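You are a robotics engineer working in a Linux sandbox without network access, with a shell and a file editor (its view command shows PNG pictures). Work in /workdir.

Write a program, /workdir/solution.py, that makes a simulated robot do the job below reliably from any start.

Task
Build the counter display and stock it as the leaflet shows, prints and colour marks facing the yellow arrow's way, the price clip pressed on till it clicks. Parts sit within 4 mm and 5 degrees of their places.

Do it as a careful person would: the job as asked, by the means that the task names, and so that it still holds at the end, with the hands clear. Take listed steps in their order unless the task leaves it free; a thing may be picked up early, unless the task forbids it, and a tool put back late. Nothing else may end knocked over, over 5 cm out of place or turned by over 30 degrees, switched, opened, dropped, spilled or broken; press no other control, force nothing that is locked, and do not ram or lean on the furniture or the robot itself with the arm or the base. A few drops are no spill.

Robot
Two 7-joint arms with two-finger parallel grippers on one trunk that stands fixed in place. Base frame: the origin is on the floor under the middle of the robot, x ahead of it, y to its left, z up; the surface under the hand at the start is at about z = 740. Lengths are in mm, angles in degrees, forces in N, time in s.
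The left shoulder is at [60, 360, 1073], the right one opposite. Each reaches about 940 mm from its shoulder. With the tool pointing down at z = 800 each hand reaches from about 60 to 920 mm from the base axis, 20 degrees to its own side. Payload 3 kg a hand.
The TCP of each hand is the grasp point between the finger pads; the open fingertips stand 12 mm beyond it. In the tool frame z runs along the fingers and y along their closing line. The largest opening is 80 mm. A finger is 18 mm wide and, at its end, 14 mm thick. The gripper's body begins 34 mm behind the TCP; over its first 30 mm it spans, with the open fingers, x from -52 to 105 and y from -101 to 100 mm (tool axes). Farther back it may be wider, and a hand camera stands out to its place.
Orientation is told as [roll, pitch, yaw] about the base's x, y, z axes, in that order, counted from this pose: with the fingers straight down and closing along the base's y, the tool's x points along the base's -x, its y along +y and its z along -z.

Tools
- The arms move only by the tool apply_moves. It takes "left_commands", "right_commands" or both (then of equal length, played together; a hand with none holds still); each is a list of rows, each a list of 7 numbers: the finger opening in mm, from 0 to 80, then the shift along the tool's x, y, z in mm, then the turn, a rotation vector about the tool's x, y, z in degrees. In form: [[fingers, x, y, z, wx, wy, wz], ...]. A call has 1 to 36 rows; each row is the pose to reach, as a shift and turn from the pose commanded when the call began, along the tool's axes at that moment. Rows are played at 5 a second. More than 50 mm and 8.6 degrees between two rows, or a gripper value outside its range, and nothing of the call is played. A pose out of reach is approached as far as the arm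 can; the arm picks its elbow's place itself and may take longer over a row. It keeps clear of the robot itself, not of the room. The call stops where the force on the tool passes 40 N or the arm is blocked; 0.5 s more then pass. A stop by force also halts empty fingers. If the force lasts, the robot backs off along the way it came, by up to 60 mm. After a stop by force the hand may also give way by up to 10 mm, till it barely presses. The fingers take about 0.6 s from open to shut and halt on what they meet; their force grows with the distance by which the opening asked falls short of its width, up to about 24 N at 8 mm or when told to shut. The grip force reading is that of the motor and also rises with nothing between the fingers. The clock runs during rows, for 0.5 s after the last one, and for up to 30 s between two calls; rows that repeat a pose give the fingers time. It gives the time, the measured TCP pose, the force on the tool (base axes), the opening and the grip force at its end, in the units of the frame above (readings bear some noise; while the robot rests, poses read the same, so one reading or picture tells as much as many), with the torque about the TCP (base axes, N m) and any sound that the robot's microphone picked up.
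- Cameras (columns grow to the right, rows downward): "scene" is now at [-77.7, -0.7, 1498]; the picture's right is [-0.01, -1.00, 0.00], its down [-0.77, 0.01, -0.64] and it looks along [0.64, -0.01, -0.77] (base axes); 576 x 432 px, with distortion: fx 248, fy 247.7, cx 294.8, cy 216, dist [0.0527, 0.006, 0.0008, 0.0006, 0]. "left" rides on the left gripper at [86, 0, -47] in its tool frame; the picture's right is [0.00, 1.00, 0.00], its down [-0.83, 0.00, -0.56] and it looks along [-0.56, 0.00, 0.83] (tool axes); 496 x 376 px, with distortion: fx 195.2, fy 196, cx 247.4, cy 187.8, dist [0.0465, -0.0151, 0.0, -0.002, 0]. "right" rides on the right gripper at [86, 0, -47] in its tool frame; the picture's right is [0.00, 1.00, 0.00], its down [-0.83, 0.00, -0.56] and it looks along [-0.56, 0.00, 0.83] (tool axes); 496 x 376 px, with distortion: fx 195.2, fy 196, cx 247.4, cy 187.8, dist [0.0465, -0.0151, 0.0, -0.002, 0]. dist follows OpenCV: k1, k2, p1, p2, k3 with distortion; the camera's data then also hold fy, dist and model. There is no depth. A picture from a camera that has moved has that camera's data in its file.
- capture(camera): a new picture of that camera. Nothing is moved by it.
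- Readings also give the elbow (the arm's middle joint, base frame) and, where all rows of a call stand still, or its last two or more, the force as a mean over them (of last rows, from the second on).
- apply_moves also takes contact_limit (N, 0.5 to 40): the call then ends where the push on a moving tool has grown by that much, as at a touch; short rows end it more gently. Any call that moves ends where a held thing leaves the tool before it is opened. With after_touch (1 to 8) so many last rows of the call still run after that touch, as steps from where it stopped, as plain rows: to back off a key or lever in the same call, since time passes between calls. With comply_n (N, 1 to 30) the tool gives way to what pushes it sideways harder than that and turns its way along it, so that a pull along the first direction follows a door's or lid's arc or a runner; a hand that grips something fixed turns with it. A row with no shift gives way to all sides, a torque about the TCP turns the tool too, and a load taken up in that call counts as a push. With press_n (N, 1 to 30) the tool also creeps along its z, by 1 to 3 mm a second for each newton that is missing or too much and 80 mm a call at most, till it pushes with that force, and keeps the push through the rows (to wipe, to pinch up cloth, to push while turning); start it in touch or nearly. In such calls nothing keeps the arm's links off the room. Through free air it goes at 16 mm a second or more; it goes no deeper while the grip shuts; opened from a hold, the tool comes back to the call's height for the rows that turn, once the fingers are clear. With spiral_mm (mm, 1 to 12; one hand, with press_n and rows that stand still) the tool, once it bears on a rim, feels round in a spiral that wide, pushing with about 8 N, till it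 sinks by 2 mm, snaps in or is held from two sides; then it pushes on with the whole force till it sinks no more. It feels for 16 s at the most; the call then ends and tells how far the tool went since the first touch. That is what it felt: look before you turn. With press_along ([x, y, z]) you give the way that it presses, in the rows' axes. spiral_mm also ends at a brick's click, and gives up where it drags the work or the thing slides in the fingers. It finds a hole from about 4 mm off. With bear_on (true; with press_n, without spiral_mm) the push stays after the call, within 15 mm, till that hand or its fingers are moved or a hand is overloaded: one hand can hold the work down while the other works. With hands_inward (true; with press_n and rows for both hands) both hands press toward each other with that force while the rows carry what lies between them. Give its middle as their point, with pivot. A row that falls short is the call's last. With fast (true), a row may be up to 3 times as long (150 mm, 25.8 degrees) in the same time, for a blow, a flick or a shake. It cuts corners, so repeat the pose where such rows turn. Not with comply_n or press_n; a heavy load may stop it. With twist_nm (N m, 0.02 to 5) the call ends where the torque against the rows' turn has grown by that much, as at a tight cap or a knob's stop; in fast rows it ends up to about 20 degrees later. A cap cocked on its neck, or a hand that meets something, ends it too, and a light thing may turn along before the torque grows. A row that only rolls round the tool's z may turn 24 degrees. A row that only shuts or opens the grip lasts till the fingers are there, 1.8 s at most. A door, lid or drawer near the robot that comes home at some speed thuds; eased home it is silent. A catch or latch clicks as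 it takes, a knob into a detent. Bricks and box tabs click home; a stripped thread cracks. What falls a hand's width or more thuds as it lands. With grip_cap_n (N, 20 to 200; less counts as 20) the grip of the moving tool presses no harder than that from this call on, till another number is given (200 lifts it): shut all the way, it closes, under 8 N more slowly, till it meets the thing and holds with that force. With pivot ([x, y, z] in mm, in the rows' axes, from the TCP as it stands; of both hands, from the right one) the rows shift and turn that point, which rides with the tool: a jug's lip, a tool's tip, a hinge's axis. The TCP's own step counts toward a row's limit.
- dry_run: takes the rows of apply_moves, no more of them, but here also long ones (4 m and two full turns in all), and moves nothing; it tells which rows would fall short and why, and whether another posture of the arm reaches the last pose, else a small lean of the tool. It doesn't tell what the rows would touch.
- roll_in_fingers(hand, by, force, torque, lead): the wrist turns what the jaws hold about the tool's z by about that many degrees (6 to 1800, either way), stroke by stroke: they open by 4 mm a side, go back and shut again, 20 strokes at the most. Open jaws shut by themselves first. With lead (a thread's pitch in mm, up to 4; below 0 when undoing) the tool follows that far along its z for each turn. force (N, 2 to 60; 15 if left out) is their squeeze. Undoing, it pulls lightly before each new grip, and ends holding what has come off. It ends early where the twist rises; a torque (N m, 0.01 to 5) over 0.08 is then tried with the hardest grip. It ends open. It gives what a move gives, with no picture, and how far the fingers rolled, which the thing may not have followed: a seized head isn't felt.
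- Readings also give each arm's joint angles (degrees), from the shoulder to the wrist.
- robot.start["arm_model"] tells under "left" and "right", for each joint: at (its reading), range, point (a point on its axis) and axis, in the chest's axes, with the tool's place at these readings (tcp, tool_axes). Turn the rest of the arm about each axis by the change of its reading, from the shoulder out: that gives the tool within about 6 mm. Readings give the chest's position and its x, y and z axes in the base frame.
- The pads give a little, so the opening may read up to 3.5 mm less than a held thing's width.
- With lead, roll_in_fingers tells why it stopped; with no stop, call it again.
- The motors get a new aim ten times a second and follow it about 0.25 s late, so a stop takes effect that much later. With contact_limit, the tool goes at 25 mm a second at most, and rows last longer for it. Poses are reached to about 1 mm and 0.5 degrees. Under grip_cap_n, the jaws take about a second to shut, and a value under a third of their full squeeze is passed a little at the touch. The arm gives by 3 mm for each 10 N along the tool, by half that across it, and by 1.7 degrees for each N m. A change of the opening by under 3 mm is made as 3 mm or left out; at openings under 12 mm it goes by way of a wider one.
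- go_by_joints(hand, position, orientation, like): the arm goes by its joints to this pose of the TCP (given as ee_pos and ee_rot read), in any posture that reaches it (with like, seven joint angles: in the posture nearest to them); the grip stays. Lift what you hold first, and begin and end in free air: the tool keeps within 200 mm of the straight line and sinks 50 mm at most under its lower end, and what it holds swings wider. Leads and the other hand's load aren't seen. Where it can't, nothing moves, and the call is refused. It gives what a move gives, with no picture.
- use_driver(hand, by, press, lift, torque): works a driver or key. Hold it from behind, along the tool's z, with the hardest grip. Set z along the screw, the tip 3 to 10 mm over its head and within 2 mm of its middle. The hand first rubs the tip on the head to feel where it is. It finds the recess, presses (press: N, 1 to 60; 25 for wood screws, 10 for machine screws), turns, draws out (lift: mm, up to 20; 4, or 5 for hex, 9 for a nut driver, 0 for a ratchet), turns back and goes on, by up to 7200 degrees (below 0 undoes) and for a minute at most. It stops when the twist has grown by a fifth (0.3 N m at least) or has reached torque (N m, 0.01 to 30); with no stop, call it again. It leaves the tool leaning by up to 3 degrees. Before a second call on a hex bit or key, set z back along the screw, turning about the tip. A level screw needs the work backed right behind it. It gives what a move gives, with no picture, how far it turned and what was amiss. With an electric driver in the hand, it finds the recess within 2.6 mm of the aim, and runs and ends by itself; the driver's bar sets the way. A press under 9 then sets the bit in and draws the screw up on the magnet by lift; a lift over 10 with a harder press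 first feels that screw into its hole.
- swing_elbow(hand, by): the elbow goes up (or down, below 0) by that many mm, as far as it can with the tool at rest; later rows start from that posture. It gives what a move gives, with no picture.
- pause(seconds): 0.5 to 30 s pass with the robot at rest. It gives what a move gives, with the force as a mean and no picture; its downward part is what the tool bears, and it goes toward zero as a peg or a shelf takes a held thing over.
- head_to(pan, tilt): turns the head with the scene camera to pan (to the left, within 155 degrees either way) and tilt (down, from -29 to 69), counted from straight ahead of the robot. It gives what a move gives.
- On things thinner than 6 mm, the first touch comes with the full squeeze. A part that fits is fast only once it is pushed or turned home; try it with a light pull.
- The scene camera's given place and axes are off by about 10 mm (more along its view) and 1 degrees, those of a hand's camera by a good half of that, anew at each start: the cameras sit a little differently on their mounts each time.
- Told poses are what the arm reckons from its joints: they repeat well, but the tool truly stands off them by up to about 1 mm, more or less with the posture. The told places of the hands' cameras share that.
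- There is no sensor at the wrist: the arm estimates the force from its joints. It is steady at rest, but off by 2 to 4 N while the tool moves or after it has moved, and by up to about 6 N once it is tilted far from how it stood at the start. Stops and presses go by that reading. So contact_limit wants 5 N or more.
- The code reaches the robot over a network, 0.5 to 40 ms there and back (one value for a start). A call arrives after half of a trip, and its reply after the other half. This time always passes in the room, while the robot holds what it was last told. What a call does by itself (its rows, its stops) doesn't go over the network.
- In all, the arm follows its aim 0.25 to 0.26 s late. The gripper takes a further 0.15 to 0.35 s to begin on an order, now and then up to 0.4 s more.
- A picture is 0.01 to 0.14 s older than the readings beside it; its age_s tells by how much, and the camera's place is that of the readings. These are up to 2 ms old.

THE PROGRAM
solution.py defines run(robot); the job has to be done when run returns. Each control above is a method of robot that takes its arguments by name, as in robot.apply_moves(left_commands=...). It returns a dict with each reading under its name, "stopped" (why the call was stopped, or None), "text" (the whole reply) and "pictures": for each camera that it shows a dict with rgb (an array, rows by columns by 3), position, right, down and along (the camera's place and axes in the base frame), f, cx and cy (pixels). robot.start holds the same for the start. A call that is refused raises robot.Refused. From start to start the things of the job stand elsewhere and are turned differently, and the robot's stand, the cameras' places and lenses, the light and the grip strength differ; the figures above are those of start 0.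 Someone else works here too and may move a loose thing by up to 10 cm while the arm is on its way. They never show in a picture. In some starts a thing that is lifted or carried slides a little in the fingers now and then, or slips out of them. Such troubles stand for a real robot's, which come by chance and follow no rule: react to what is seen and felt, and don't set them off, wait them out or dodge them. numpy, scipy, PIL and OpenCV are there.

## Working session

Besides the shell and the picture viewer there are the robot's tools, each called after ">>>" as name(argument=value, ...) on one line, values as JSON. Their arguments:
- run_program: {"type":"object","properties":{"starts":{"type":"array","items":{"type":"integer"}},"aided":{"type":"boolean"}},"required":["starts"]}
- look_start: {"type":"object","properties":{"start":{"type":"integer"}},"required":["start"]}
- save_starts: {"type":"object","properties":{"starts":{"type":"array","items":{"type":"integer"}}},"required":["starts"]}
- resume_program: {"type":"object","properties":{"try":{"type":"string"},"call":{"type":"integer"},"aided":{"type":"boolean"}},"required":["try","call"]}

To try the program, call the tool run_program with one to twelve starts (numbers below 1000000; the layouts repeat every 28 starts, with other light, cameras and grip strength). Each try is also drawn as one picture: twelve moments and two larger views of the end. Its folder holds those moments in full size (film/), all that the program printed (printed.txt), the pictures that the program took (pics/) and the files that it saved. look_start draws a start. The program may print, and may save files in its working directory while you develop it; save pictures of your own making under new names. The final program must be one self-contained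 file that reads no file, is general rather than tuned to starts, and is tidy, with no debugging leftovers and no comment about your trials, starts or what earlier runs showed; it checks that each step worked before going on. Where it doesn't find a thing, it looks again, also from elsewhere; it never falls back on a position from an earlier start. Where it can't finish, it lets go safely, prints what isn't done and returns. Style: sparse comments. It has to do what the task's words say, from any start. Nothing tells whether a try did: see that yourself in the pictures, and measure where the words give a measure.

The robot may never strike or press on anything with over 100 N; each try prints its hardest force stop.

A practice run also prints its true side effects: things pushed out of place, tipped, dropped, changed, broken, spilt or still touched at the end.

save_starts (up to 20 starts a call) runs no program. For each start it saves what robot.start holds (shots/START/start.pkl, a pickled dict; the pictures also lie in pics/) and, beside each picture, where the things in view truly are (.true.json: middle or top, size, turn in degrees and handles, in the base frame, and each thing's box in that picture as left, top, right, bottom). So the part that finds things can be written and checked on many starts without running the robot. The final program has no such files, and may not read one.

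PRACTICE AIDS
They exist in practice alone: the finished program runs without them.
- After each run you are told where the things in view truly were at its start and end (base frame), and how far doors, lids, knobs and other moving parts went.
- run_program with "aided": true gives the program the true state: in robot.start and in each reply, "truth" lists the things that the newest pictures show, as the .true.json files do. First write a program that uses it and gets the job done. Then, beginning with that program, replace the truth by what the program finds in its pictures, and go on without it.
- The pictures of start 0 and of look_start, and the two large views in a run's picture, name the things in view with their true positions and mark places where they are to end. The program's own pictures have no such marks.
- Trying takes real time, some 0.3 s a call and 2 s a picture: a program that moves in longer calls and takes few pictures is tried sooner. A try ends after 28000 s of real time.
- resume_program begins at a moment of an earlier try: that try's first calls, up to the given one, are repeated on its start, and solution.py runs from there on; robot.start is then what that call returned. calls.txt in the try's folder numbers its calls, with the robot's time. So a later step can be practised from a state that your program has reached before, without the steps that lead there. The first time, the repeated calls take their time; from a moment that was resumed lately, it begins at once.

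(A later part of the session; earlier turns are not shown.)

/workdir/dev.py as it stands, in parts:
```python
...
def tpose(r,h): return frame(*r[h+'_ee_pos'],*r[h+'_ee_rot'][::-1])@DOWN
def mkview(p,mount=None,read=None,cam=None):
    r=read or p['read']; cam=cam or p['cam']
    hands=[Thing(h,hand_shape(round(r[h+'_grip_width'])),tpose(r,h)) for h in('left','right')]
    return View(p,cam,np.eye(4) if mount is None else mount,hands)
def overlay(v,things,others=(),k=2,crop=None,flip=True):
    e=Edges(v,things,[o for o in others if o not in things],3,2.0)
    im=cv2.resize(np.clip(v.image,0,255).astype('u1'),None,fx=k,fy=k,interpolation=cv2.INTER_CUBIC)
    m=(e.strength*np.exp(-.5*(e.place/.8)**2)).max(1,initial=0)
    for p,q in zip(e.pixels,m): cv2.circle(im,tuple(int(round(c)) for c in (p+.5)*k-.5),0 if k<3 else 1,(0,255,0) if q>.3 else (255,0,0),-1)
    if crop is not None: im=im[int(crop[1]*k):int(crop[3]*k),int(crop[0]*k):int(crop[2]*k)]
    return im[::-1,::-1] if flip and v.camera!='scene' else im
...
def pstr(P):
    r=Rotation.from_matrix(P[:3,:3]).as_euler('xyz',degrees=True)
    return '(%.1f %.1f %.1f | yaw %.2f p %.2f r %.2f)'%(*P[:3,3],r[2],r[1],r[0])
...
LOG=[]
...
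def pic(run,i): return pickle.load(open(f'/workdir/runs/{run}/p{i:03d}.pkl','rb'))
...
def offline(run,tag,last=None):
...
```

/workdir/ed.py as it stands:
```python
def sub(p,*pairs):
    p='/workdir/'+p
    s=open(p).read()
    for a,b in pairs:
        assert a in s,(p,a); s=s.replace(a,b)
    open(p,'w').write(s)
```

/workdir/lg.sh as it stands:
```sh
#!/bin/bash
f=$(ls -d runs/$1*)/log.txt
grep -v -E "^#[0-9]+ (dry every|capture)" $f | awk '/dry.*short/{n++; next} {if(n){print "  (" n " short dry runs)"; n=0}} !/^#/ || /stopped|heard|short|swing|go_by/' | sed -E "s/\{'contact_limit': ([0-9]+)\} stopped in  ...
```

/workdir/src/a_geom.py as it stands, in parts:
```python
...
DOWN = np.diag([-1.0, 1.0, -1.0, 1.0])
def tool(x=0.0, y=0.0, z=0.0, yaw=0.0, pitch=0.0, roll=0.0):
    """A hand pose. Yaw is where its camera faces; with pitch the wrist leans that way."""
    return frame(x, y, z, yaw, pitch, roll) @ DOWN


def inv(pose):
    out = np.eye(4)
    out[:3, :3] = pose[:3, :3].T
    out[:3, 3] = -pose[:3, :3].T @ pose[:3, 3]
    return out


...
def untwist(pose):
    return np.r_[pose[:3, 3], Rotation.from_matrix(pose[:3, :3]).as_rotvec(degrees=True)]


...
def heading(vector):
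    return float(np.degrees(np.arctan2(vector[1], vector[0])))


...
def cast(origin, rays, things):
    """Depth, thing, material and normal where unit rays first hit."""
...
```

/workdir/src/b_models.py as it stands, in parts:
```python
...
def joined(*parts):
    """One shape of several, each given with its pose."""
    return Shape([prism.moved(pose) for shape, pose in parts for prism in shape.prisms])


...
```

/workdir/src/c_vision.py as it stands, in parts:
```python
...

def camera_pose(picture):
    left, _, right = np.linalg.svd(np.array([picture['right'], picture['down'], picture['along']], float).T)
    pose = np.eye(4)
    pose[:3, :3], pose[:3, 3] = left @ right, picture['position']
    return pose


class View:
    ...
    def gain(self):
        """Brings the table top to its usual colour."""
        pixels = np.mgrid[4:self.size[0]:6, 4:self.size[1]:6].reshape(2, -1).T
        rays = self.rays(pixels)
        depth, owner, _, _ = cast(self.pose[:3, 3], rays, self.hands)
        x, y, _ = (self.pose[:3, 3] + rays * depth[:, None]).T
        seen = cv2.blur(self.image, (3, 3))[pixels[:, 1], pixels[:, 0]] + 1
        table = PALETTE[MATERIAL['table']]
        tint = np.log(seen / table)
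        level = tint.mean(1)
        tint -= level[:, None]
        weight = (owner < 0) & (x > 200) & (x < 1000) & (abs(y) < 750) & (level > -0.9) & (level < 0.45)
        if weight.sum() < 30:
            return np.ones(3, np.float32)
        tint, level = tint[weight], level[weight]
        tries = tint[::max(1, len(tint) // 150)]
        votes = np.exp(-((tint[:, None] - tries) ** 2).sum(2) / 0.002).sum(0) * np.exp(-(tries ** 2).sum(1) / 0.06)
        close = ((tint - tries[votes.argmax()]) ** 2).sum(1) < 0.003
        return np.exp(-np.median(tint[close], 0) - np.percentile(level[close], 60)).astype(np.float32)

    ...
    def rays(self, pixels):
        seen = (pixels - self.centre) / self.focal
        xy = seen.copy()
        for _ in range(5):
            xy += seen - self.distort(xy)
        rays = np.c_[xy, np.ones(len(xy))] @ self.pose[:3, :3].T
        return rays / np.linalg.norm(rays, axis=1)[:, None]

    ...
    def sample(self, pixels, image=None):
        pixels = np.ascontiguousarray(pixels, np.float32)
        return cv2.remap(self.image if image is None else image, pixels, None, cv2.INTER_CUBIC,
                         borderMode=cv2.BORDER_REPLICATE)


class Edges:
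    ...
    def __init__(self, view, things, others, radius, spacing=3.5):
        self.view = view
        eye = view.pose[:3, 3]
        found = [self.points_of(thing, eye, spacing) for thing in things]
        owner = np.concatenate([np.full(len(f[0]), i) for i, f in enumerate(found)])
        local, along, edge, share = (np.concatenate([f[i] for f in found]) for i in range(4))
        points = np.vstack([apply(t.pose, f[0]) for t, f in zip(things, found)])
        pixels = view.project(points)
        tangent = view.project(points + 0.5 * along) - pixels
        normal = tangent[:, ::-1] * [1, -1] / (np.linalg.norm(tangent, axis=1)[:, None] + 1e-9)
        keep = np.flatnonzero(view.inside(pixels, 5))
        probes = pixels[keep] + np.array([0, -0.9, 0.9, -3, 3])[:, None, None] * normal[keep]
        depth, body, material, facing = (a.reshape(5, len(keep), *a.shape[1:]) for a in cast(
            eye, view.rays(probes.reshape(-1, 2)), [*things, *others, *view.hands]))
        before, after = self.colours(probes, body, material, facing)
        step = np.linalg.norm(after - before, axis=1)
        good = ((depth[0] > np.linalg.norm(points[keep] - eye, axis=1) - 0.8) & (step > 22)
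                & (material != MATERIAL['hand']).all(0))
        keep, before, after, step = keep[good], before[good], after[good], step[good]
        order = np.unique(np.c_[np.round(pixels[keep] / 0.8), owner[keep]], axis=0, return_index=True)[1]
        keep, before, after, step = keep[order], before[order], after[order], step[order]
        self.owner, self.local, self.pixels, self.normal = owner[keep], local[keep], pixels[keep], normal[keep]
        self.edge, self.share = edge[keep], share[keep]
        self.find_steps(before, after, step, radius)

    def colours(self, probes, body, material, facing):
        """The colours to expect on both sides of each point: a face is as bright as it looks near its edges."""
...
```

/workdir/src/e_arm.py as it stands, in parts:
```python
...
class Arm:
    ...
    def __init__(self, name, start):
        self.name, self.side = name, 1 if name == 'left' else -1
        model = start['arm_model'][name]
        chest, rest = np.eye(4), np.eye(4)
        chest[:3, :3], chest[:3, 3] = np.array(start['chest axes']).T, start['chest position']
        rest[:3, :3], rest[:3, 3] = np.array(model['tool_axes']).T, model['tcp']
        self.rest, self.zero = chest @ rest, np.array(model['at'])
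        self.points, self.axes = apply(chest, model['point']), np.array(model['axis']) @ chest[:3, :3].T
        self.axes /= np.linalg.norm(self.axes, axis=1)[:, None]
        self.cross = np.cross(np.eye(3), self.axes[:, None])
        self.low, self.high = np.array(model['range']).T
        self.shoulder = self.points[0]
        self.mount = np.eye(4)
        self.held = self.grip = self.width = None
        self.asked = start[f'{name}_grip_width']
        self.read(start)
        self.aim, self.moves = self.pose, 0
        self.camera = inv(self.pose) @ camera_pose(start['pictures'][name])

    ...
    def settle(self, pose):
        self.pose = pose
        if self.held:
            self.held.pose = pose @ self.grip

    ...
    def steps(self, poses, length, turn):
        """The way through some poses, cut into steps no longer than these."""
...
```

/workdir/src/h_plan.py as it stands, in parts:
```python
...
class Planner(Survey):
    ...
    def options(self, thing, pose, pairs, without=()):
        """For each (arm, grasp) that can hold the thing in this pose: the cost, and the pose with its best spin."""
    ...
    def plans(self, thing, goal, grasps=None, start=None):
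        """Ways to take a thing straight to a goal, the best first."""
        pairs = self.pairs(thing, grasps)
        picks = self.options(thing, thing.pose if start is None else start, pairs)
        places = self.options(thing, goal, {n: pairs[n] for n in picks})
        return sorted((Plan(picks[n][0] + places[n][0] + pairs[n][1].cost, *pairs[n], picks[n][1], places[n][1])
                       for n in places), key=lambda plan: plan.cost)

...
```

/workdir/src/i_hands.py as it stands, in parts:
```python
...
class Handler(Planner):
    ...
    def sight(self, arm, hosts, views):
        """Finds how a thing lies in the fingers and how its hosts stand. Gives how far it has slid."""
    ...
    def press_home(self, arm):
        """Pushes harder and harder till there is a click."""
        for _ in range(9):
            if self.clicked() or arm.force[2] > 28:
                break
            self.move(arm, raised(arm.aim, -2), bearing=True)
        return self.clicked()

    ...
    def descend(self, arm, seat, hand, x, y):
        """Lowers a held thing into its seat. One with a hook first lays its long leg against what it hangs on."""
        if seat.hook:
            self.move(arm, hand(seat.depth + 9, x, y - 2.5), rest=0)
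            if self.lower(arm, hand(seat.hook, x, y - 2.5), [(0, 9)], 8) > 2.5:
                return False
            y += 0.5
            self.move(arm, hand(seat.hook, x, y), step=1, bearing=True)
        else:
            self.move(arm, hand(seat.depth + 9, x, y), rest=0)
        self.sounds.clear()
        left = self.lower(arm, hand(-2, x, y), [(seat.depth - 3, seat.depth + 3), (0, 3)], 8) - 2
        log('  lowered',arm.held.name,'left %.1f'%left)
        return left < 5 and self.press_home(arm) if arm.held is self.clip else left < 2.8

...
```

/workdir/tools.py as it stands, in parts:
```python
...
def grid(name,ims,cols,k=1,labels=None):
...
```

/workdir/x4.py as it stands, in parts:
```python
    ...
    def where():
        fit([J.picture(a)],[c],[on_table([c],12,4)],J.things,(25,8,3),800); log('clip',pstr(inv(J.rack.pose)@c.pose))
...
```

>>> run_program(starts=[17,0,5,9])

```text
start 17: the program ran to its end; ended at 101 s after 63 calls; force stops 0; side effects: none; picture: runs/024_start17/film.png
truly, at the start (base frame, mm): display base middle [513.0, 35.0, 758.0], turned -88.0 degrees; stepped wing middle [474.0, 385.0, 849.0], turned -85.0 degrees; stepped wing middle [477.0, 350.0, 849.0], turned -85.0 degrees; back brace middle [482.0, 280.0, 777.0], turned 5.0 degrees; header card middle [480.0, 315.0, 799.0], turned 5.0 degrees; round topper middle [407.0, 218.0, 785.0], turned 5.0 degrees; lip balm tier middle [562.0, -249.0, 762.0], turned -89.0 degrees; lip balm carton middle [368.0, -252.0, 785.0], turned -89.0 degrees; lip balm carton middle [366.0, -140.0, 785.0], turned -89.0 degrees; lip balm carton middle [354.0, -428.0, 776.0], turned 91.0 degrees; serum tier middle [628.0, -247.0, 762.0], turned -89.0 degrees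; serum bottle middle [369.0, -308.0, 788.0], turned -89.0 degrees; serum bottle middle [427.0, -284.0, 788.0], turned -89.0 degrees; serum bottle middle [367.0, -196.0, 788.0], turned -89.0 degrees; cream tier middle [496.0, -250.0, 762.0], turned -89.0 degrees; cream carton middle [426.0, -431.0, 782.0], turned 9.0 degrees
truly, at the end (base frame, mm): display base middle [513.0, 35.0, 758.0], turned -88.0 degrees; stepped wing middle [474.0, 385.0, 849.0], turned -85.0 degrees; stepped wing middle [477.0, 350.0, 849.0], turned -85.0 degrees; back brace middle [482.0, 280.0, 777.0], turned 5.0 degrees; header card middle [480.0, 315.0, 799.0], turned 5.0 degrees; round topper middle [407.0, 218.0, 785.0], turned 5.0 degrees; lip balm tier middle [562.0, -249.0, 762.0], turned -89.0 degrees; lip balm carton middle [368.0, -252.0, 785.0], turned -89.0 degrees; lip balm carton middle [366.0, -140.0, 785.0], turned -89.0 degrees; lip balm carton middle [354.0, -428.0, 776.0], turned 91.0 degrees; serum tier middle [628.0, -247.0, 762.0], turned -89.0 degrees; serum bottle middle [369.0, -308.0, 788.0], turned -89.0 degrees; serum bottle middle [427.0, -284.0, 788.0], turned -89.0 degrees; serum bottle middle [367.0, -196.0, 788.0], turned -89.0 degrees; cream tier middle [496.0, -250.0, 762.0], turned -89.0 degrees; cream carton middle [426.0, -431.0, 782.0], turned 9.0 degrees

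start 0: the program ran to its end; ended at 609 s after 416 calls; force stops 0; side effects: cd pack21 is still touched; picture: runs/024_start0/film.png
truly, at the start (base frame, mm): display base middle [482.0, 32.0, 758.0], turned -92.0 degrees; stepped wing middle [484.0, 394.0, 849.0], turned -97.0 degrees; stepped wing middle [479.0, 360.0, 849.0], turned -97.0 degrees; back brace middle [470.0, 290.0, 777.0], turned -7.0 degrees; header card middle [475.0, 325.0, 799.0], turned -7.0 degrees; round topper middle [384.0, 245.0, 785.0], turned -7.0 degrees; lip balm tier middle [562.0, -260.0, 762.0], turned -90.0 degrees; lip balm carton middle [368.0, -260.0, 785.0], turned -90.0 degrees; lip balm carton middle [368.0, -148.0, 785.0], turned -90.0 degrees; lip balm carton middle [395.0, -436.0, 776.0], turned 140.0 degrees; serum tier middle [628.0, -260.0, 762.0], turned -90.0 degrees; serum bottle middle [368.0, -316.0, 788.0], turned -90.0 degrees; serum bottle middle [426.0, -293.0, 788.0], turned -90.0 degrees; serum bottle middle [584.0, -431.0, 779.0], turned -147.0 degrees; cream tier middle [496.0, -260.0, 762.0], turned -90.0 degrees; cream carton middle [426.0, -359.0, 791.0], turned -90.0 degrees
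truly, at the end (base frame, mm): display base middle [483.0, 32.0, 758.0], turned -92.0 degrees; stepped wing middle [492.0, -80.0, 844.0], turned -92.0 degrees; stepped wing middle [498.0, 143.0, 844.0], turned -92.0 degrees; back brace middle [578.0, 28.0, 812.0], turned -91.0 degrees; header card middle [375.0, 334.0, 799.0], turned -7.0 degrees; round topper middle [384.0, 245.0, 785.0], turned -7.0 degrees; lip balm tier middle [426.0, 34.0, 793.0], turned -92.0 degrees; lip balm carton middle [368.0, -260.0, 785.0], turned -90.0 degrees; lip balm carton middle [368.0, -148.0, 785.0], turned -90.0 degrees; lip balm carton middle [395.0, -436.0, 776.0], turned 140.0 degrees; serum tier middle [475.0, 33.0, 829.0], turned -91.0 degrees; serum bottle middle [368.0, -316.0, 788.0], turned -90.0 degrees; serum bottle middle [426.0, -293.0, 788.0], turned -90.0 degrees; serum bottle middle [584.0, -431.0, 779.0], turned -147.0 degrees; cream tier middle [524.0, 31.0, 865.0], turned -92.0 degrees; cream carton middle [526.0, 97.0, 900.0], turned -91.0 degrees
solution.py:2061: UserWarning: Gimbal lock detected. Setting third angle to zero since it is not possible to uniquely determine all angles.
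  plan = thing is self.clip and thing.pose[2, 2] < 0.7 and self.choose(thing, self.drags(thing, goal))

start 5: the program ran to its end; ended at 237 s after 162 calls; force stops 0; side effects: none; picture: runs/024_start5/film.png
truly, at the start (base frame, mm): display base middle [672.0, -13.0, 758.0], turned -101.0 degrees; stepped wing middle [665.0, 363.0, 849.0], turned -99.0 degrees; stepped wing middle [660.0, 329.0, 849.0], turned -99.0 degrees; back brace middle [649.0, 260.0, 777.0], turned -9.0 degrees; header card middle [654.0, 295.0, 799.0], turned -9.0 degrees; round topper middle [562.0, 218.0, 785.0], turned -9.0 degrees; lip balm tier middle [712.0, -310.0, 762.0], turned -90.0 degrees; lip balm carton middle [518.0, -310.0, 785.0], turned -90.0 degrees; lip balm carton middle [518.0, -198.0, 785.0], turned -90.0 degrees; lip balm carton middle [559.0, -515.0, 751.0], turned 1.0 degrees; serum tier middle [778.0, -310.0, 762.0], turned -90.0 degrees; serum bottle middle [518.0, -366.0, 788.0], turned -90.0 degrees; serum bottle middle [576.0, -343.0, 788.0], turned -90.0 degrees; serum bottle middle [682.0, -485.0, 779.0], turned -120.0 degrees; cream tier middle [646.0, -310.0, 762.0], turned -90.0 degrees; cream carton middle [484.0, -483.0, 782.0], turned -163.0 degrees
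truly, at the end (base frame, mm): display base middle [672.0, -12.0, 758.0], turned -101.0 degrees; stepped wing middle [663.0, -123.0, 844.0], turned -101.0 degrees; stepped wing middle [705.0, 95.0, 844.0], turned -101.0 degrees; back brace middle [649.0, 259.0, 777.0], turned -8.0 degrees; header card middle [754.0, 279.0, 799.0], turned -8.0 degrees; round topper middle [562.0, 216.0, 785.0], turned -9.0 degrees; lip balm tier middle [712.0, -310.0, 762.0], turned -90.0 degrees; lip balm carton middle [518.0, -310.0, 785.0], turned -90.0 degrees; lip balm carton middle [518.0, -198.0, 785.0], turned -90.0 degrees; lip balm carton middle [559.0, -515.0, 751.0], turned 1.0 degrees; serum tier middle [778.0, -310.0, 762.0], turned -90.0 degrees; serum bottle middle [518.0, -366.0, 788.0], turned -90.0 degrees; serum bottle middle [576.0, -343.0, 788.0], turned -90.0 degrees; serum bottle middle [682.0, -485.0, 779.0], turned -120.0 degrees; cream tier middle [646.0, -310.0, 762.0], turned -90.0 degrees; cream carton middle [484.0, -483.0, 782.0], turned -163.0 degrees

start 9: the program crashed; ended at 0 s after 1 calls; force stops 0; side effects: none; picture: runs/024_start9/film.png
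truly, at the start (base frame, mm): display base middle [423.0, 36.0, 758.0], turned 13.0 degrees; stepped wing middle [375.0, 415.0, 849.0], turned -95.0 degrees; stepped wing middle [372.0, 381.0, 849.0], turned -95.0 degrees; back brace middle [366.0, 311.0, 777.0], turned -5.0 degrees; header card middle [369.0, 346.0, 799.0], turned -5.0 degrees; round topper middle [282.0, 262.0, 785.0], turned -5.0 degrees; lip balm tier middle [462.0, -260.0, 762.0], turned -90.0 degrees; lip balm carton middle [268.0, -260.0, 785.0], turned -90.0 degrees; lip balm carton middle [268.0, -148.0, 785.0], turned -90.0 degrees; lip balm carton middle [300.0, -463.0, 751.0], turned 13.0 degrees; serum tier middle [528.0, -260.0, 762.0], turned -90.0 degrees; serum bottle middle [268.0, -316.0, 788.0], turned -90.0 degrees; serum bottle middle [326.0, -293.0, 788.0], turned -90.0 degrees; serum bottle middle [268.0, -204.0, 788.0], turned -90.0 degrees; cream tier middle [396.0, -260.0, 762.0], turned -90.0 degrees; cream carton middle [326.0, -359.0, 791.0], turned -90.0 degrees
truly, at the end (base frame, mm): display base middle [423.0, 36.0, 758.0], turned 13.0 degrees; stepped wing middle [375.0, 415.0, 849.0], turned -95.0 degrees; stepped wing middle [372.0, 381.0, 849.0], turned -95.0 degrees; back brace middle [366.0, 311.0, 777.0], turned -5.0 degrees; header card middle [369.0, 346.0, 799.0], turned -5.0 degrees; round topper middle [282.0, 262.0, 785.0], turned -5.0 degrees; lip balm tier middle [462.0, -260.0, 762.0], turned -90.0 degrees; lip balm carton middle [268.0, -260.0, 785.0], turned -90.0 degrees; lip balm carton middle [268.0, -148.0, 785.0], turned -90.0 degrees; lip balm carton middle [300.0, -463.0, 751.0], turned 13.0 degrees; serum tier middle [528.0,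 -260.0, 762.0], turned -90.0 degrees; serum bottle middle [268.0, -316.0, 788.0], turned -90.0 degrees; serum bottle middle [326.0, -293.0, 788.0], turned -90.0 degrees; serum bottle middle [268.0, -204.0, 788.0], turned -90.0 degrees; cream tier middle [396.0, -260.0, 762.0], turned -90.0 degrees; cream carton middle [326.0, -359.0, 791.0], turned -90.0 degrees
Traceback (most recent call last):
  File "solution.py", line 2198, in run
    else: J.survey()
          ~~~~~~~~^^
  File "solution.py", line 1499, in survey
    self.move(arm, at_height(arm.aim, max(arm.aim[2, 3], 1125)))
    ~~~~~~~~~^^^^^^^^^^^^^^^^^^^^^^^^^^^^^^^^^^^^^^^^^^^^^^^^^^^
  File "solution.py", line 1005, in move
    stopped = self.note(self.robot.apply_moves(**self.rows(arm, part), **options))
                        ~~~~~~~~~~~~~~~~~~~~~~^^^^^^^^^^^^^^^^^^^^^^^^^^^^^^^^^^^
  File "solution.py", line 2167, in g
    t=_tm.time(); o=f(**kw); s.n+=1
                    ~^^^^^^
Refused: 80.1 is not a number from 0 to 80

During handling of the above exception, another exception occurred:

Traceback (most recent call last):
  File "solution.py", line 2208, in run
    except Exception as e: log('FAIL',repr(e),' < '.join('%s:%d'%(f.name,f.lineno) for f in traceback.extract_tb(e.__traceback__)[::-1])); save_state(J,99)
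                                                                                                                                           ~~~~~~~~~~^^^^^^
  File "solution.py", line 2185, in save_state
    over=[(v.image,v.pose) for v in J.overviews])
                                    ^^^^^^^^^^^
AttributeError: 'Job' object has no attribute 'overviews'
```

```bash
cd /workdir && python an.py 024 && ./lg.sh 024_start17 | tail -30
```

```text
##### 024_start0
  6 cream tier @260 | set down cream tier left -0.0; slid 1 1 3 -1 0 0 0.73
  8 green cream @334 | FAIL Trouble('the green cream does not go in') insert:1956 < install:2126 < run:2203 t610; left 3.3; left 3.2; left 3.0; left 3.5; left 3.2; left 22.7; left 3.4; left 3.1; left 23.1
##### 024_start17
  0 clip @49 | FAIL Trouble('there is no way to take the clip') fetch:2103 < install:2123 < run:2203 t101
##### 024_start5
  0 clip @45 | left 2.6
  3 brace @146 | FAIL Trouble('there is no way to take the brace') fetch:2103 < install:2123 < run:2203 t236; rechk -2 -3 -0 -0 -0 0 0.56
##### 024_start9
  survey | FAIL Refused('80.1 is not a number from 0 to 80') _answer:53 < call:67 < g:2167 < move:1005 < survey:1499 < run:2198 t0
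 turns pink serum [928]
 search green serum [(1709, 0.74), (1700, 0.73)]
 found green serum 1709 0.54 0.74 (427.1 -283.3 749.0 | -88.3 0.0 0.0)
 turns green serum [915]
 search yellow serum [(664, 0.6), (65, 0.17)]
 found yellow serum 665 0.10 0.60 (367.4 -195.5 749.0 | -90.8 0.0 0.0)
 turns yellow serum [193]
 search pink lip balm [(1399, 0.7), (1367, 0.7), (978, 0.59), (969, 0.59)]
 found pink lip balm 1399 0.59 0.70 (368.2 -251.5 749.0 | -90.0 0.0 0.0)
 turns pink lip balm [1164, 1024, 806, 702]
 search green lip balm [(1541, 0.75), (1538, 0.75), (894, 0.57), (893, 0.57)]
 found green lip balm 1541 0.50 0.75 (366.2 -139.8 749.0 | -88.9 0.0 0.0)
 turns green lip balm [1115, 983, 720, 644]
 search yellow lip balm [(1444, 0.61), (1421, 0.61), (540, 0.45), (533, 0.45)]
 found yellow lip balm 1445 0.49 0.61 (354.6 -427.8 740.0 | 90.4 0.0 0.0)
 turns yellow lip balm [1238, 669, 629, 357]
== step 0 clip call 49
 search clip [(1983, 0.7), (1982, 0.7), (1477, 0.54), (1476, 0.54)]
 found clip 1983 0.54 0.70 (510.8 263.6 754.3 | 10.6 0.0 -90.0)
 turns clip [1372, 1353]
 search clip [(2158, 0.53), (2156, 0.53), (1436, 0.41), (1435, 0.41)]
 found clip 2158 0.46 0.53 (511.0 263.2 754.3 | 10.5 0.0 -90.0)
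 turns clip [2174, 2166]
 search clip [(4211, 0.57), (4211, 0.57), (3082, 0.47), (3081, 0.47)]
 found clip 4211 0.47 0.57 (510.7 263.2 754.3 | 10.5 0.0 -90.0)
 turns clip [3964, 3929]
 search clip [(6026, 0.57), (6025, 0.57), (4495, 0.47), (4493, 0.47)]
 found clip 6026 0.47 0.57 (510.9 263.1 754.3 | 10.5 0.0 -90.0)
 turns clip [5989, 5793]
FAIL Trouble('there is no way to take the clip') fetch:2103 < install:2123 < run:2203
```

```bash
cd /workdir && ./lg.sh 024_start0 170 | awk '/step 6/,0' | head -64; ./lg.sh 024_start5 170 | awk '/step 0/,0' | grep -v -E "sight|placed|sits" | head -40
```

```text
== step 6 cream tier call 260
 plan cream tier right 21.6 (-33.0 0.0 24.0 | -90.0 -8.0 0.0) of 38
 recheck cream tier 0.76 [ 0.2 0.1 0. 0. 0. -0. ]
 search cream tier [(11643, 0.76), (4101, 0.51), (3573, 0.48), (1674, 0.4)]
 sight cream tier [-0.8 0.4 0.3 0.2 -1.1 0.4] cream t 0.68/662
#277 apply r t430 n8 [616.8, -226.7, 772.9] [-179.9, -7.1, 0.1] w 27.9 F [0.9, 0.4, 0.6] cl6 STOP row 7
 set down cream tier left -0.0
 plan cream tier right 0.8 (0.0 0.0 23.5 | 180.0 0.0 0.0) of 39
 recheck cream tier 0.84 [-0.7 1.8 0. 0. 0. 0.5]
 search cream tier [(7612, 0.84), (3339, 0.61), (1299, 0.45), (702, 0.38)]
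 sight cream tier [ 1.4 0.8 3.2 -1.2 0.1 0. ] cream t 0.73/754 base 0.60/255 near wi 0.44/119 far win 0.42/78
 sight cream tier [-0.1 0. 0. -0. -0. -0. ] cream t 0.74/773 base 0.61/254 near wi 0.46/135 far win 0.44/83
 lowered cream tier left 1.3
 sits cream tier [0.6 0. 1.2 0.2 0.2 0.1]
 placed cream tier 0.77/503
 sits cream tier [0.7 0.5 0.1 0. 0.1 0.1]
== step 7 pink cream call 308
 plan pink cream right 1.5 (0.0 0.0 73.0 | 90.0 9.0 0.0) of 86
 recheck pink cream 0.76 [-0.3 0.4 0. 0. 0. -0.1]
 search pink cream [(3051, 0.76), (1627, 0.5), (880, 0.48), (467, 0.31)]
 sight pink cream [-0.3 0.7 -0. -0.2 0.4 0.2] pink cr 0.72/331 base 0.41/357 cream t 0.85/667 lip bal 0.75/508 serum t 0.71/636
 lowered pink cream left 0.3
 sits pink cream [0.4 1.4 0.4 0.4 0.1 0.1]
 placed pink cream 0.83/155
 sits pink cream [0.1 0.2 0.6 0.8 0. 0.2]
== step 8 green cream call 334
 plan green cream right 0.8 (0.0 0.0 73.0 | 180.0 9.0 0.0) of 73
 recheck green cream 0.70 [-0.1 -0.1 0. 0. 0. 0.3]
 search green cream [(1955, 0.7), (1909, 0.69), (1167, 0.51), (1152, 0.51)]
 sight green cream [ 2.4 1. -1.9 0.6 -1. 0. ] green c 0.66/134 base 0.57/249 cream t 0.75/459 lip bal 0.74/291 serum t 0.75/334
 sight green cream [-0.2 0.1 0.1 0. 0. -0.2] green c 0.70/133 base 0.56/254 cream t 0.75/475 lip bal 0.75/290 serum t 0.75/316
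#357 apply r t547 n13 [524.7, 34.5, 930.8] [88.6, 9.6, 0.5] w 25.6 F [1.0, -0.2, 0.5] cl8 STOP row 13
 lowered green cream left 3.3
 sight green cream [-0. -0. 0.1 0. 0. 0.2] green c 0.65/146 base 0.57/254 cream t 0.74/472 lip bal 0.75/293 serum t 0.75/316
#364 apply r t555 n13 [525.0, 34.4, 930.6] [88.7, 9.2, 0.4] w 25.6 F [1.9, -0.4, 0.6] cl8 STOP row 12
 lowered green cream left 3.2
 sight green cream [ 0.1 0. -0.1 -0. -0.1 -0.2] green c 0.69/136 base 0.57/255 cream t 0.74/484 lip bal 0.75/301 serum t 0.76/314
#371 apply r t563 n13 [524.0, 34.0, 930.8] [88.3, 9.5, 0.4] w 25.6 F [1.1, -0.6, -0.4] cl8 STOP row 13
 lowered green cream left 3.0
 sight green cream [-0. -0. 0. 0. 0. 0.2] green c 0.65/146 base 0.57/254 cream t 0.74/470 lip bal 0.75/301 serum t 0.74/313
#378 apply r t571 n13 [526.0, 34.4, 930.8] [88.9, 9.7, 0.8] w 25.6 F [0.6, 0.3, 0.4] cl8 STOP row 13
 lowered green cream left 3.5
 sight green cream [ 0. -0. -0. -0.1 -0. -0.1] green c 0.70/134 base 0.58/250 cream t 0.75/478 lip bal 0.75/287 serum t 0.80/301
#385 apply r t579 n13 [525.9, 34.5, 930.8] [89.0, 9.6, 0.6] w 25.6 F [1.0, -0.5, 0.1] cl8 STOP row 13
 lowered green cream left 3.2
 sight green cream [ 0.1 0. -0.1 -0. -0.1 -0.2] green c 0.68/140 base 0.56/254 cream t 0.74/486 lip bal 0.76/295 serum t 0.78/317
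#392 apply r t585 n13 [525.0, 35.9, 950.1] [88.5, 10.1, 0.5] w 25.6 F [1.0, 0.8, 0.2] cl8 STOP row 4
 lowered green cream left 22.7
 sight green cream [-0.1 -0. 0.1 0. 0.1 0.1] green c 0.69/135 base 0.56/256 cream t 0.74/478 lip bal 0.75/289 serum t 0.79/301
#399 apply r t592 n13 [525.6, 34.6, 930.9] [88.5, 9.6, 0.5] w 25.6 F [0.7, 0.2, 0.3] cl8 STOP row 11
 lowered green cream left 3.4
 sight green cream [-0. 0. 0. 0. 0. 0.] green c 0.69/132 base 0.57/253 cream t 0.73/484 lip bal 0.75/297 serum t 0.77/314
#406 apply r t600 n13 [523.8, 32.3, 930.6] [88.0, 9.8, 0.5] w 25.6 F [1.6, -0.3, 1.0] cl8 STOP row 12
 lowered green cream left 3.1
 sight green cream [ 0. -0. 0. 0. 0. 0.2] green c 0.66/142 base 0.58/256 cream t 0.74/459 lip bal 0.74/292 serum t 0.73/315
#413 apply r t606 n12 [526.0, 35.6, 950.7] [88.6, 9.4, 0.3] w 25.6 F [1.2, -0.8, 0.7] cl8 STOP row 5
 lowered green cream left 23.1
FAIL Trouble('the green cream does not go in') insert:1956 < install:2126 < run:2203
== step 0 clip call 45
 plan header left 2.4 (-20.0 0.0 92.0 | 0.0 0.0 0.0) of 86
 recheck header 0.46 [ 0.3 0.8 0. 0.4 -0. -0. ]
 plan clip left 0.9 (0.0 0.0 -2.0 | 0.0 0.0 0.0) of 6
 recheck clip 0.77 [-0.2 -0.4 0.1 0.1 -0. 0. ]
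#79 apply l t122 n7 [566.0, 7.2, 778.9] [-101.0, -0.3, 0.0] w 10.0 F [0.7, -0.2, 2.1] cl8 STOP row 5
 lowered clip left 2.6
#85 apply l t127 n2 [566.4, 6.6, 777.2] [-100.9, -0.1, 0.2] w 10.0 F [-3.0, 0.8, 19.6] heard: snap
== step 1 near wing call 91
 plan near wing left 1.5 (0.0 63.5 187.0 | 90.0 0.0 0.0) of 16
 recheck near wing 0.44 [ 0.3 -0.6 0. -0. -0.2 0.3]
 lowered near wing left 1.3
== step 2 far wing call 117
 (4 short dry runs)
 plan far wing left 1.7 (0.0 63.5 187.0 | 90.0 -30.0 0.0) of 12
 recheck far wing 0.80 [-0.9 0.5 0. 0. 0.1 -0.1]
 lowered far wing left -1.3
== step 3 brace call 146
 plan header left 6.6 (0.0 0.0 92.0 | 0.0 0.0 0.0) of 103
 recheck header 0.56 [-1.7 -3.4 -0. -0.4 -0. 0.1]
 (2 short dry runs)
FAIL Trouble('there is no way to take the brace') fetch:2103 < install:2123 < run:2203
```

```bash
cd /workdir && awk '/step 8/,0' runs/024_start0/log.txt | head -24 | cut -c1-150; cat tools.py | head -40
```

```text
== step 8 green cream call 334
#335 dry every row is in reach
#336 apply l t516 n19 [470.3, 440.1, 1130.0] [-0.1, 0.1, 0.0] w 80.0 F [-1.5, 1.1, -0.3]  
#337 dry every row is in reach
  plan green cream right 0.8 (0.0 0.0 73.0 | 180.0 9.0 0.0) of 73
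#338 apply r t518 n2 [523.9, 97.9, 980.8] [-1.1, 8.2, -0.2] w 39.7 F [0.7, 0.5, -1.4]  
#339 dry every row is in reach
#340 apply r t522 n22 [425.9, -160.8, 871.8] [90.2, 9.3, 0.0] w 39.7 F [2.1, 0.4, -0.2]  
#341 capture right -> p064
  recheck green cream 0.70 [-0.1 -0.1  0.   0.   0.   0.3]
  search green cream [(1955, 0.7), (1909, 0.69), (1167, 0.51), (1152, 0.51)]
#342 apply r t524 n1 [425.7, -160.2, 848.7] [90.1, 9.3, 0.0] w 39.7 F [0.8, 0.3, 0.4]  
#343 apply r t527 n17 [425.6, -160.8, 821.9] [90.2, 8.8, 0.0] w 39.7 F [0.5, 0.9, 1.4] {'contact_limit': 8} 
#344 apply r t529 n2 [425.8, -160.7, 821.8] [90.2, 8.8, 0.0] w 25.6 F [0.3, 0.9, 1.5]  
#345 apply r t530 n4 [425.5, -161.3, 836.0] [90.2, 8.8, 0.0] w 25.6 F [1.0, -0.7, -2.2] {'contact_limit': 20} 
#346 dry every row is in reach
#347 apply r t534 n16 [523.9, 32.0, 970.7] [88.9, 8.9, -0.3] w 25.6 F [1.4, -0.4, -0.4]  
#348 dry every row is in reach
#349 apply l t540 n23 [703.4, 153.2, 1031.8] [-144.1, -34.6, 0.1] w 80.0 F [0.2, 1.8, 0.6]  
#350 apply l t541 n3 [713.3, 141.6, 1027.7] [-149.8, -35.8, -0.1] w 80.0 F [1.0, 0.6, 0.8]  
#351 capture left -> p065
#352 capture right -> p066
  sight green cream [ 2.4  1.  -1.9  0.6 -1.   0. ] green c 0.66/134 base 0.57/249 cream t 0.75/459 lip bal 0.74/291 serum t 0.75/334
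#353 apply r t543 n3 [524.6, 33.5, 967.3] [88.6, 9.9, 0.5] w 25.6 F [1.5, -0.2, -0.9]  
import pickle, cv2, numpy as np, json
def ld(s): return pickle.load(open(f'/workdir/shots/{s}/start.pkl','rb'))
def sv(name,rgb,k=1,crop=None,rot=False):
    if crop: rgb=rgb[crop[1]:crop[3],crop[0]:crop[2]]
    if rot: rgb=rgb[::-1,::-1]
    im=cv2.resize(np.ascontiguousarray(rgb),None,fx=k,fy=k,interpolation=cv2.INTER_CUBIC)
    cv2.imwrite(f'/workdir/v/{name}.png',im[...,::-1])
def grid(name,ims,cols,k=1,labels=None):
    out=[]
    for i,im in enumerate(ims):
        im=cv2.resize(np.ascontiguousarray(im),None,fx=k,fy=k,interpolation=cv2.INTER_CUBIC)
        if labels: cv2.putText(im,str(labels[i]),(5,22),0,0.7,(255,0,0),2)
        out.append(im)
    H=max(o.shape[0] for o in out);W=max(o.shape[1] for o in out)
    out=[np.pad(o,((0,H-o.shape[0]),(0,W-o.shape[1]),(0,0))) for o in out]
    while len(out)%cols: out.append(out[0]*0)
    sv(name,np.vstack([np.hstack(out[i:i+cols]) for i in range(0,len(out),cols)]))
def shots(run): return {n:dict(p,cam=c,read=r,truth=t) for n,c,p,t,r in pickle.load(open(f'/workdir/runs/{run}/shots.pkl','rb'))}
```

```bash
cd /workdir && cat > t16.py <<'E'
from dev import *
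J=offline('024_start0',99); t=J.part['green cream']; a=J.right
P=[pic('024_start0',i) for i in (65,66)]
vs=[mkview(p,(J.left if p['cam']=='left' else J.right).mount) for p in P]
pose=tpose(P[1]['read'],'right')
t.shape=joined((t.usual,np.diag([1,.96,1,1])))
t.pose=pose@inv(tool(0,0,73,180,9))
ims=[overlay(v,[t],J.things,3,c) for v,c in zip(vs,[(150,100,350,290),(150,120,350,310)])]
t.pose=pose@a.grip
ims+=[overlay(v,[t],J.things,3,c) for v,c in zip(vs,[(150,100,350,290),(150,120,350,310)])]
grid('a',ims,2)
E
python t16.py
```

```text
(no output)
```

View /workdir/v/a.png

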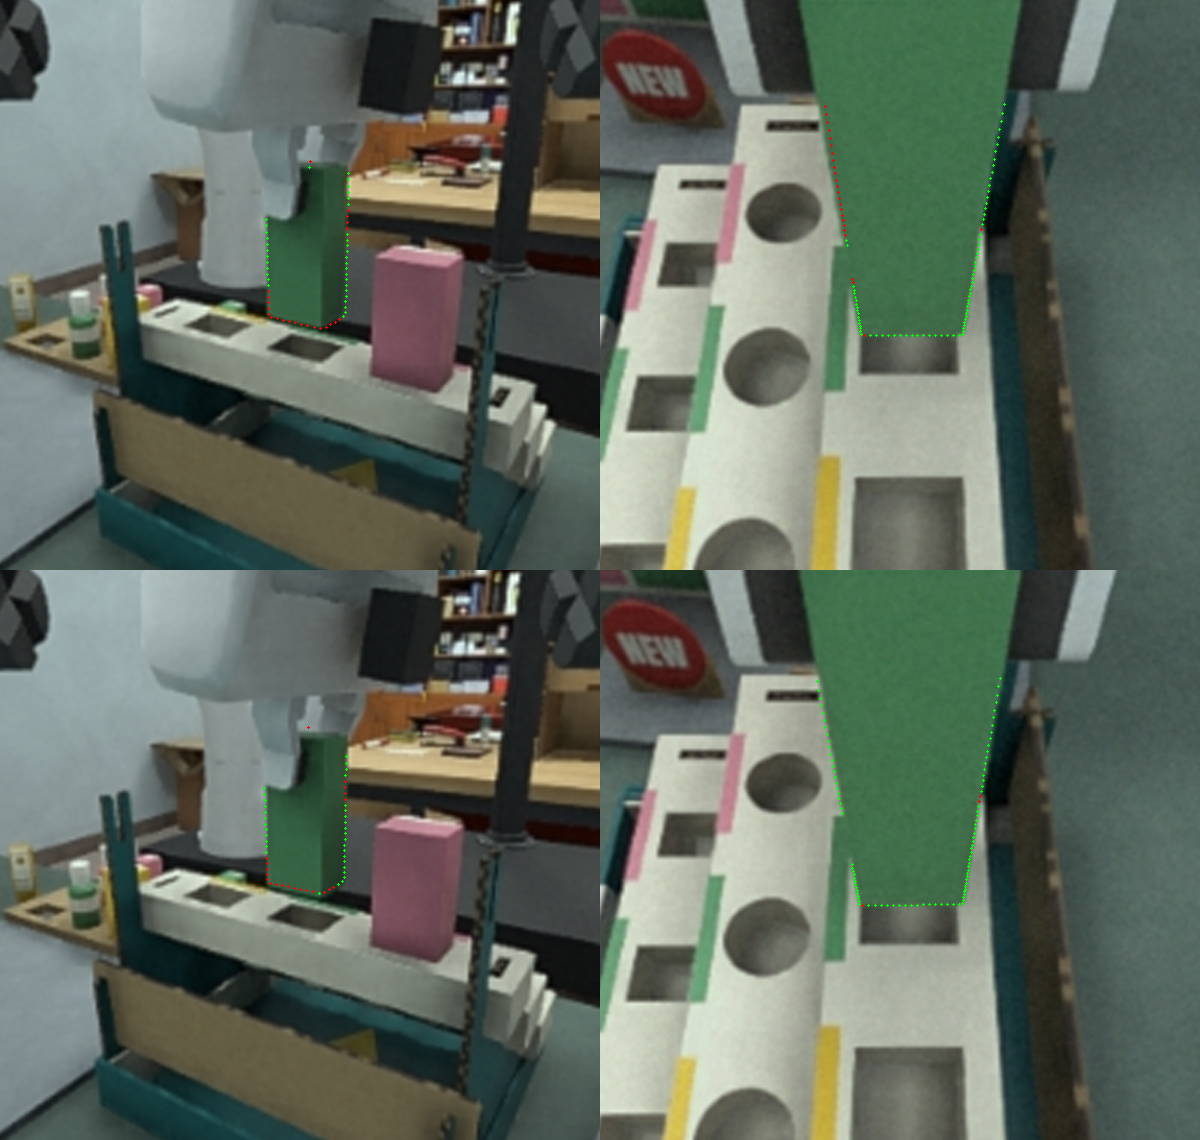

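```bash
cd /workdir && python - <<'E'
from ed import sub
sub('src/e_arm.py',("self.asked = start[f'{name}_grip_width']","self.asked = min(80.0, start[f'{name}_grip_width'])"))
sub('src/c_vision.py',
("""        before, after = self.colours(probes, body, material, facing)
""","""        before, after = self.colours(probes, body, material, facing)
        if len(keep):
            room = (body < 0) & ~over_table(eye + depth[..., None] * rays.reshape(5, -1, 3))
            before, after = np.where(room[1:3, :, None], view.sample(probes[3:]), [before, after])
"""),
("""        depth, body, material, facing = (a.reshape(5, len(keep), *a.shape[1:]) for a in cast(
            eye, view.rays(probes.reshape(-1, 2)), [*things, *others, *view.hands]))
""","""        rays = view.rays(probes.reshape(-1, 2))
        depth, body, material, facing = (a.reshape(5, len(keep), *a.shape[1:])
                                         for a in cast(eye, rays, [*things, *others, *view.hands]))
"""),
("""        x, y, _ = (self.pose[:3, 3] + rays * depth[:, None]).T
""","""        bare = (owner < 0) & over_table(self.pose[:3, 3] + rays * depth[:, None])
"""),
("weight = (owner < 0) & (x > 200) & (x < 1000) & (abs(y) < 750) & (level","weight = bare & (level"),
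("def camera_pose(picture):","""def over_table(points):
    return (points[..., 0] > 200) & (points[..., 0] < 1000) & (abs(points[..., 1]) < 750)


def camera_pose(picture):"""))
sub('src/i_hands.py',("return left < 5 and self.press_home(arm) if arm.held is self.clip else left < 2.8","return left < 5 and (arm.held is not self.clip or self.press_home(arm))"))
E
cat >> t16.py <<'E'
a.grip=inv(tool(0,0,73,180,9)); a.pose=pose; a.settle(pose)
J.sight(a,[J.base,*J.tiers],vs); print(LOG[-1])
E
python t16.py
cat > t17.py <<'E'
from dev import *
J=offline('024_start5',99); t=J.brace; seat=list(J.steps())[3][1]; goal=seat.goal()
print(pstr(goal),pstr(t.pose),pstr(J.header.pose))
pairs=J.pairs(t); picks=J.options(t,t.pose,pairs); places=J.options(t,goal,pairs)
for nm,o in(('picks',picks),('places',places)): print(nm,[(pairs[n][0].name[0],*np.round(untwist(pairs[n][1].pose@DOWN)[[0,2]]).astype(int).tolist(),int(heading(pairs[n][1].pose[:,1])),round(float(o[n][0]),1)) for n in o][:30],len(o))
for p in J.plans(t,goal): print(p.arm.name,round(p.cost,1),pstr(p.grasp.pose@DOWN),pstr(p.pick@p.grasp.pose@DOWN),pstr(p.place@p.grasp.pose@DOWN))
E
python t17.py; awk '/step 3/,0' runs/024_start5/log.txt | tail -8 | cut -c1-220
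```

```text
  sight green cream [ 2.25  0.83 -1.84  0.58 -0.82 -0.17] green c 0.67/160 base 0.57/254 cream t 0.74/463 lip bal 0.74/292 serum t 0.76/333
(764.9 -28.7 784.0 | yaw -100.62 p 0.00 r 0.00) (650.0 260.3 749.0 | yaw -8.66 p -0.00 r -0.19) (754.8 278.5 749.0 | yaw -8.50 p -0.00 r -1.10)
picks [('l', -40, 48, 90, 0.8), ('l', -40, 48, -90, 0.9), ('l', -40, 48, -90, 2.4), ('l', -40, 54, 90, 0.8), ('l', -40, 54, 90, 1.5), ('l', -40, 54, -90, 0.9), ('l', -40, 54, -90, 1.6), ('l', -60, 48, 90, 0.2), ('l', -60, 48, 90, 0.4), ('l', -60, 48, 90, 2.2), ('l', -60, 48, -90, 0.4), ('l', -60, 48, -90, 0.6), ('l', -60, 48, -90, 2.4), ('l', -60, 54, 90, 0.2), ('l', -60, 54, 90, 1.9), ('l', -60, 54, 90, 0.4), ('l', -60, 54, 90, 1.7), ('l', -60, 54, -90, 0.4), ('l', -60, 54, -90, 0.5), ('l', -60, 54, -90, 2.1), ('l', -60, 54, -90, 1.8), ('r', -40, 48, -90, 2.9), ('r', -40, 54, 90, 2.2), ('r', -40, 54, -90, 2.2), ('r', -60, 48, 90, 2.1), ('r', -60, 48, 90, 2.6), ('r', -60, 48, -90, 2.1), ('r', -60, 48, -90, 2.5), ('r', -60, 54, 90, 2.0), ('r', -60, 54, 90, 2.1)] 33
places [('l', 0, 48, -90, 0.8), ('l', 0, 54, -90, 0.8), ('l', -20, 48, -90, 1.3), ('l', -20, 54, -90, 1.2), ('l', -40, 48, -90, 1.3), ('l', -40, 54, -90, 1.1), ('l', 40, 48, 90, 0.6), ('l', 40, 54, 90, 0.6), ('l', -60, 48, -90, 1.9), ('l', -60, 54, -90, 1.8), ('l', 55, 48, 90, 1.0), ('l', 55, 54, 90, 1.0), ('r', 0, 48, 90, 1.6), ('r', 0, 54, 90, 1.6), ('r', -20, 48, -90, 0.3), ('r', -20, 54, -90, 0.3), ('r', 20, 48, 90, 2.3), ('r', 20, 54, 90, 2.3), ('r', -40, 48, -90, 0.7), ('r', -40, 48, -90, 0.3), ('r', -40, 54, -90, 0.5), ('r', -40, 54, -90, 0.3), ('r', 40, 48, 90, 2.2), ('r', 40, 48, 90, 3.3), ('r', 40, 54, 90, 2.1), ('r', 40, 54, 90, 3.2), ('r', -60, 48, -90, 0.4), ('r', -60, 54, -90, 0.4), ('r', 55, 48, 90, 2.9),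 ('r', 55, 48, -90, 1.6)] 32
left 6.5 (-60.0 0.0 54.0 | yaw 180.00 p -15.00 r 0.00) (590.7 269.5 803.0 | yaw 171.29 p -15.00 r 0.19) (776.0 30.2 838.0 | yaw 79.38 p -15.00 r -0.00)
#156 apply l t223 n2 [555.6, 310.2, 841.5] [-8.5, 0.0, -1.1] w 3.4 F [0.9, -0.1, 2.8]  
#157 apply l t232 n19 [755.1, 280.2, 841.5] [-8.5, 0.0, -1.1] w 3.4 F [0.3, -1.3, 2.3] {'contact_limit': 15} 
#158 apply l t234 n2 [755.1, 280.3, 841.5] [-8.5, 0.0, -1.1] w 22.5 F [0.3, -1.3, 1.8]  
#159 apply l t235 n2 [754.6, 280.3, 863.5] [-8.5, 0.0, -1.1] w 22.5 F [1.9, -0.7, -0.6] {'contact_limit': 12} 
#160 apply l t236 n3 [754.7, 280.4, 891.5] [-8.5, 0.0, -1.1] w 22.5 F [0.3, -1.6, 0.6]  
#161 dry left hand would fall short: row 11, 12 (row 11: the arm is stretched; short by 12.0 mm and 5.0 degrees; another posture of the arm reaches the last po
#162 dry left hand would fall short: row 11, 12 (row 11: the arm is stretched; short by 17.0 mm and 7.0 degrees; another posture of the arm reaches the last po
FAIL Trouble('there is no way to take the brace') fetch:2103 < install:2123 < run:2203
```

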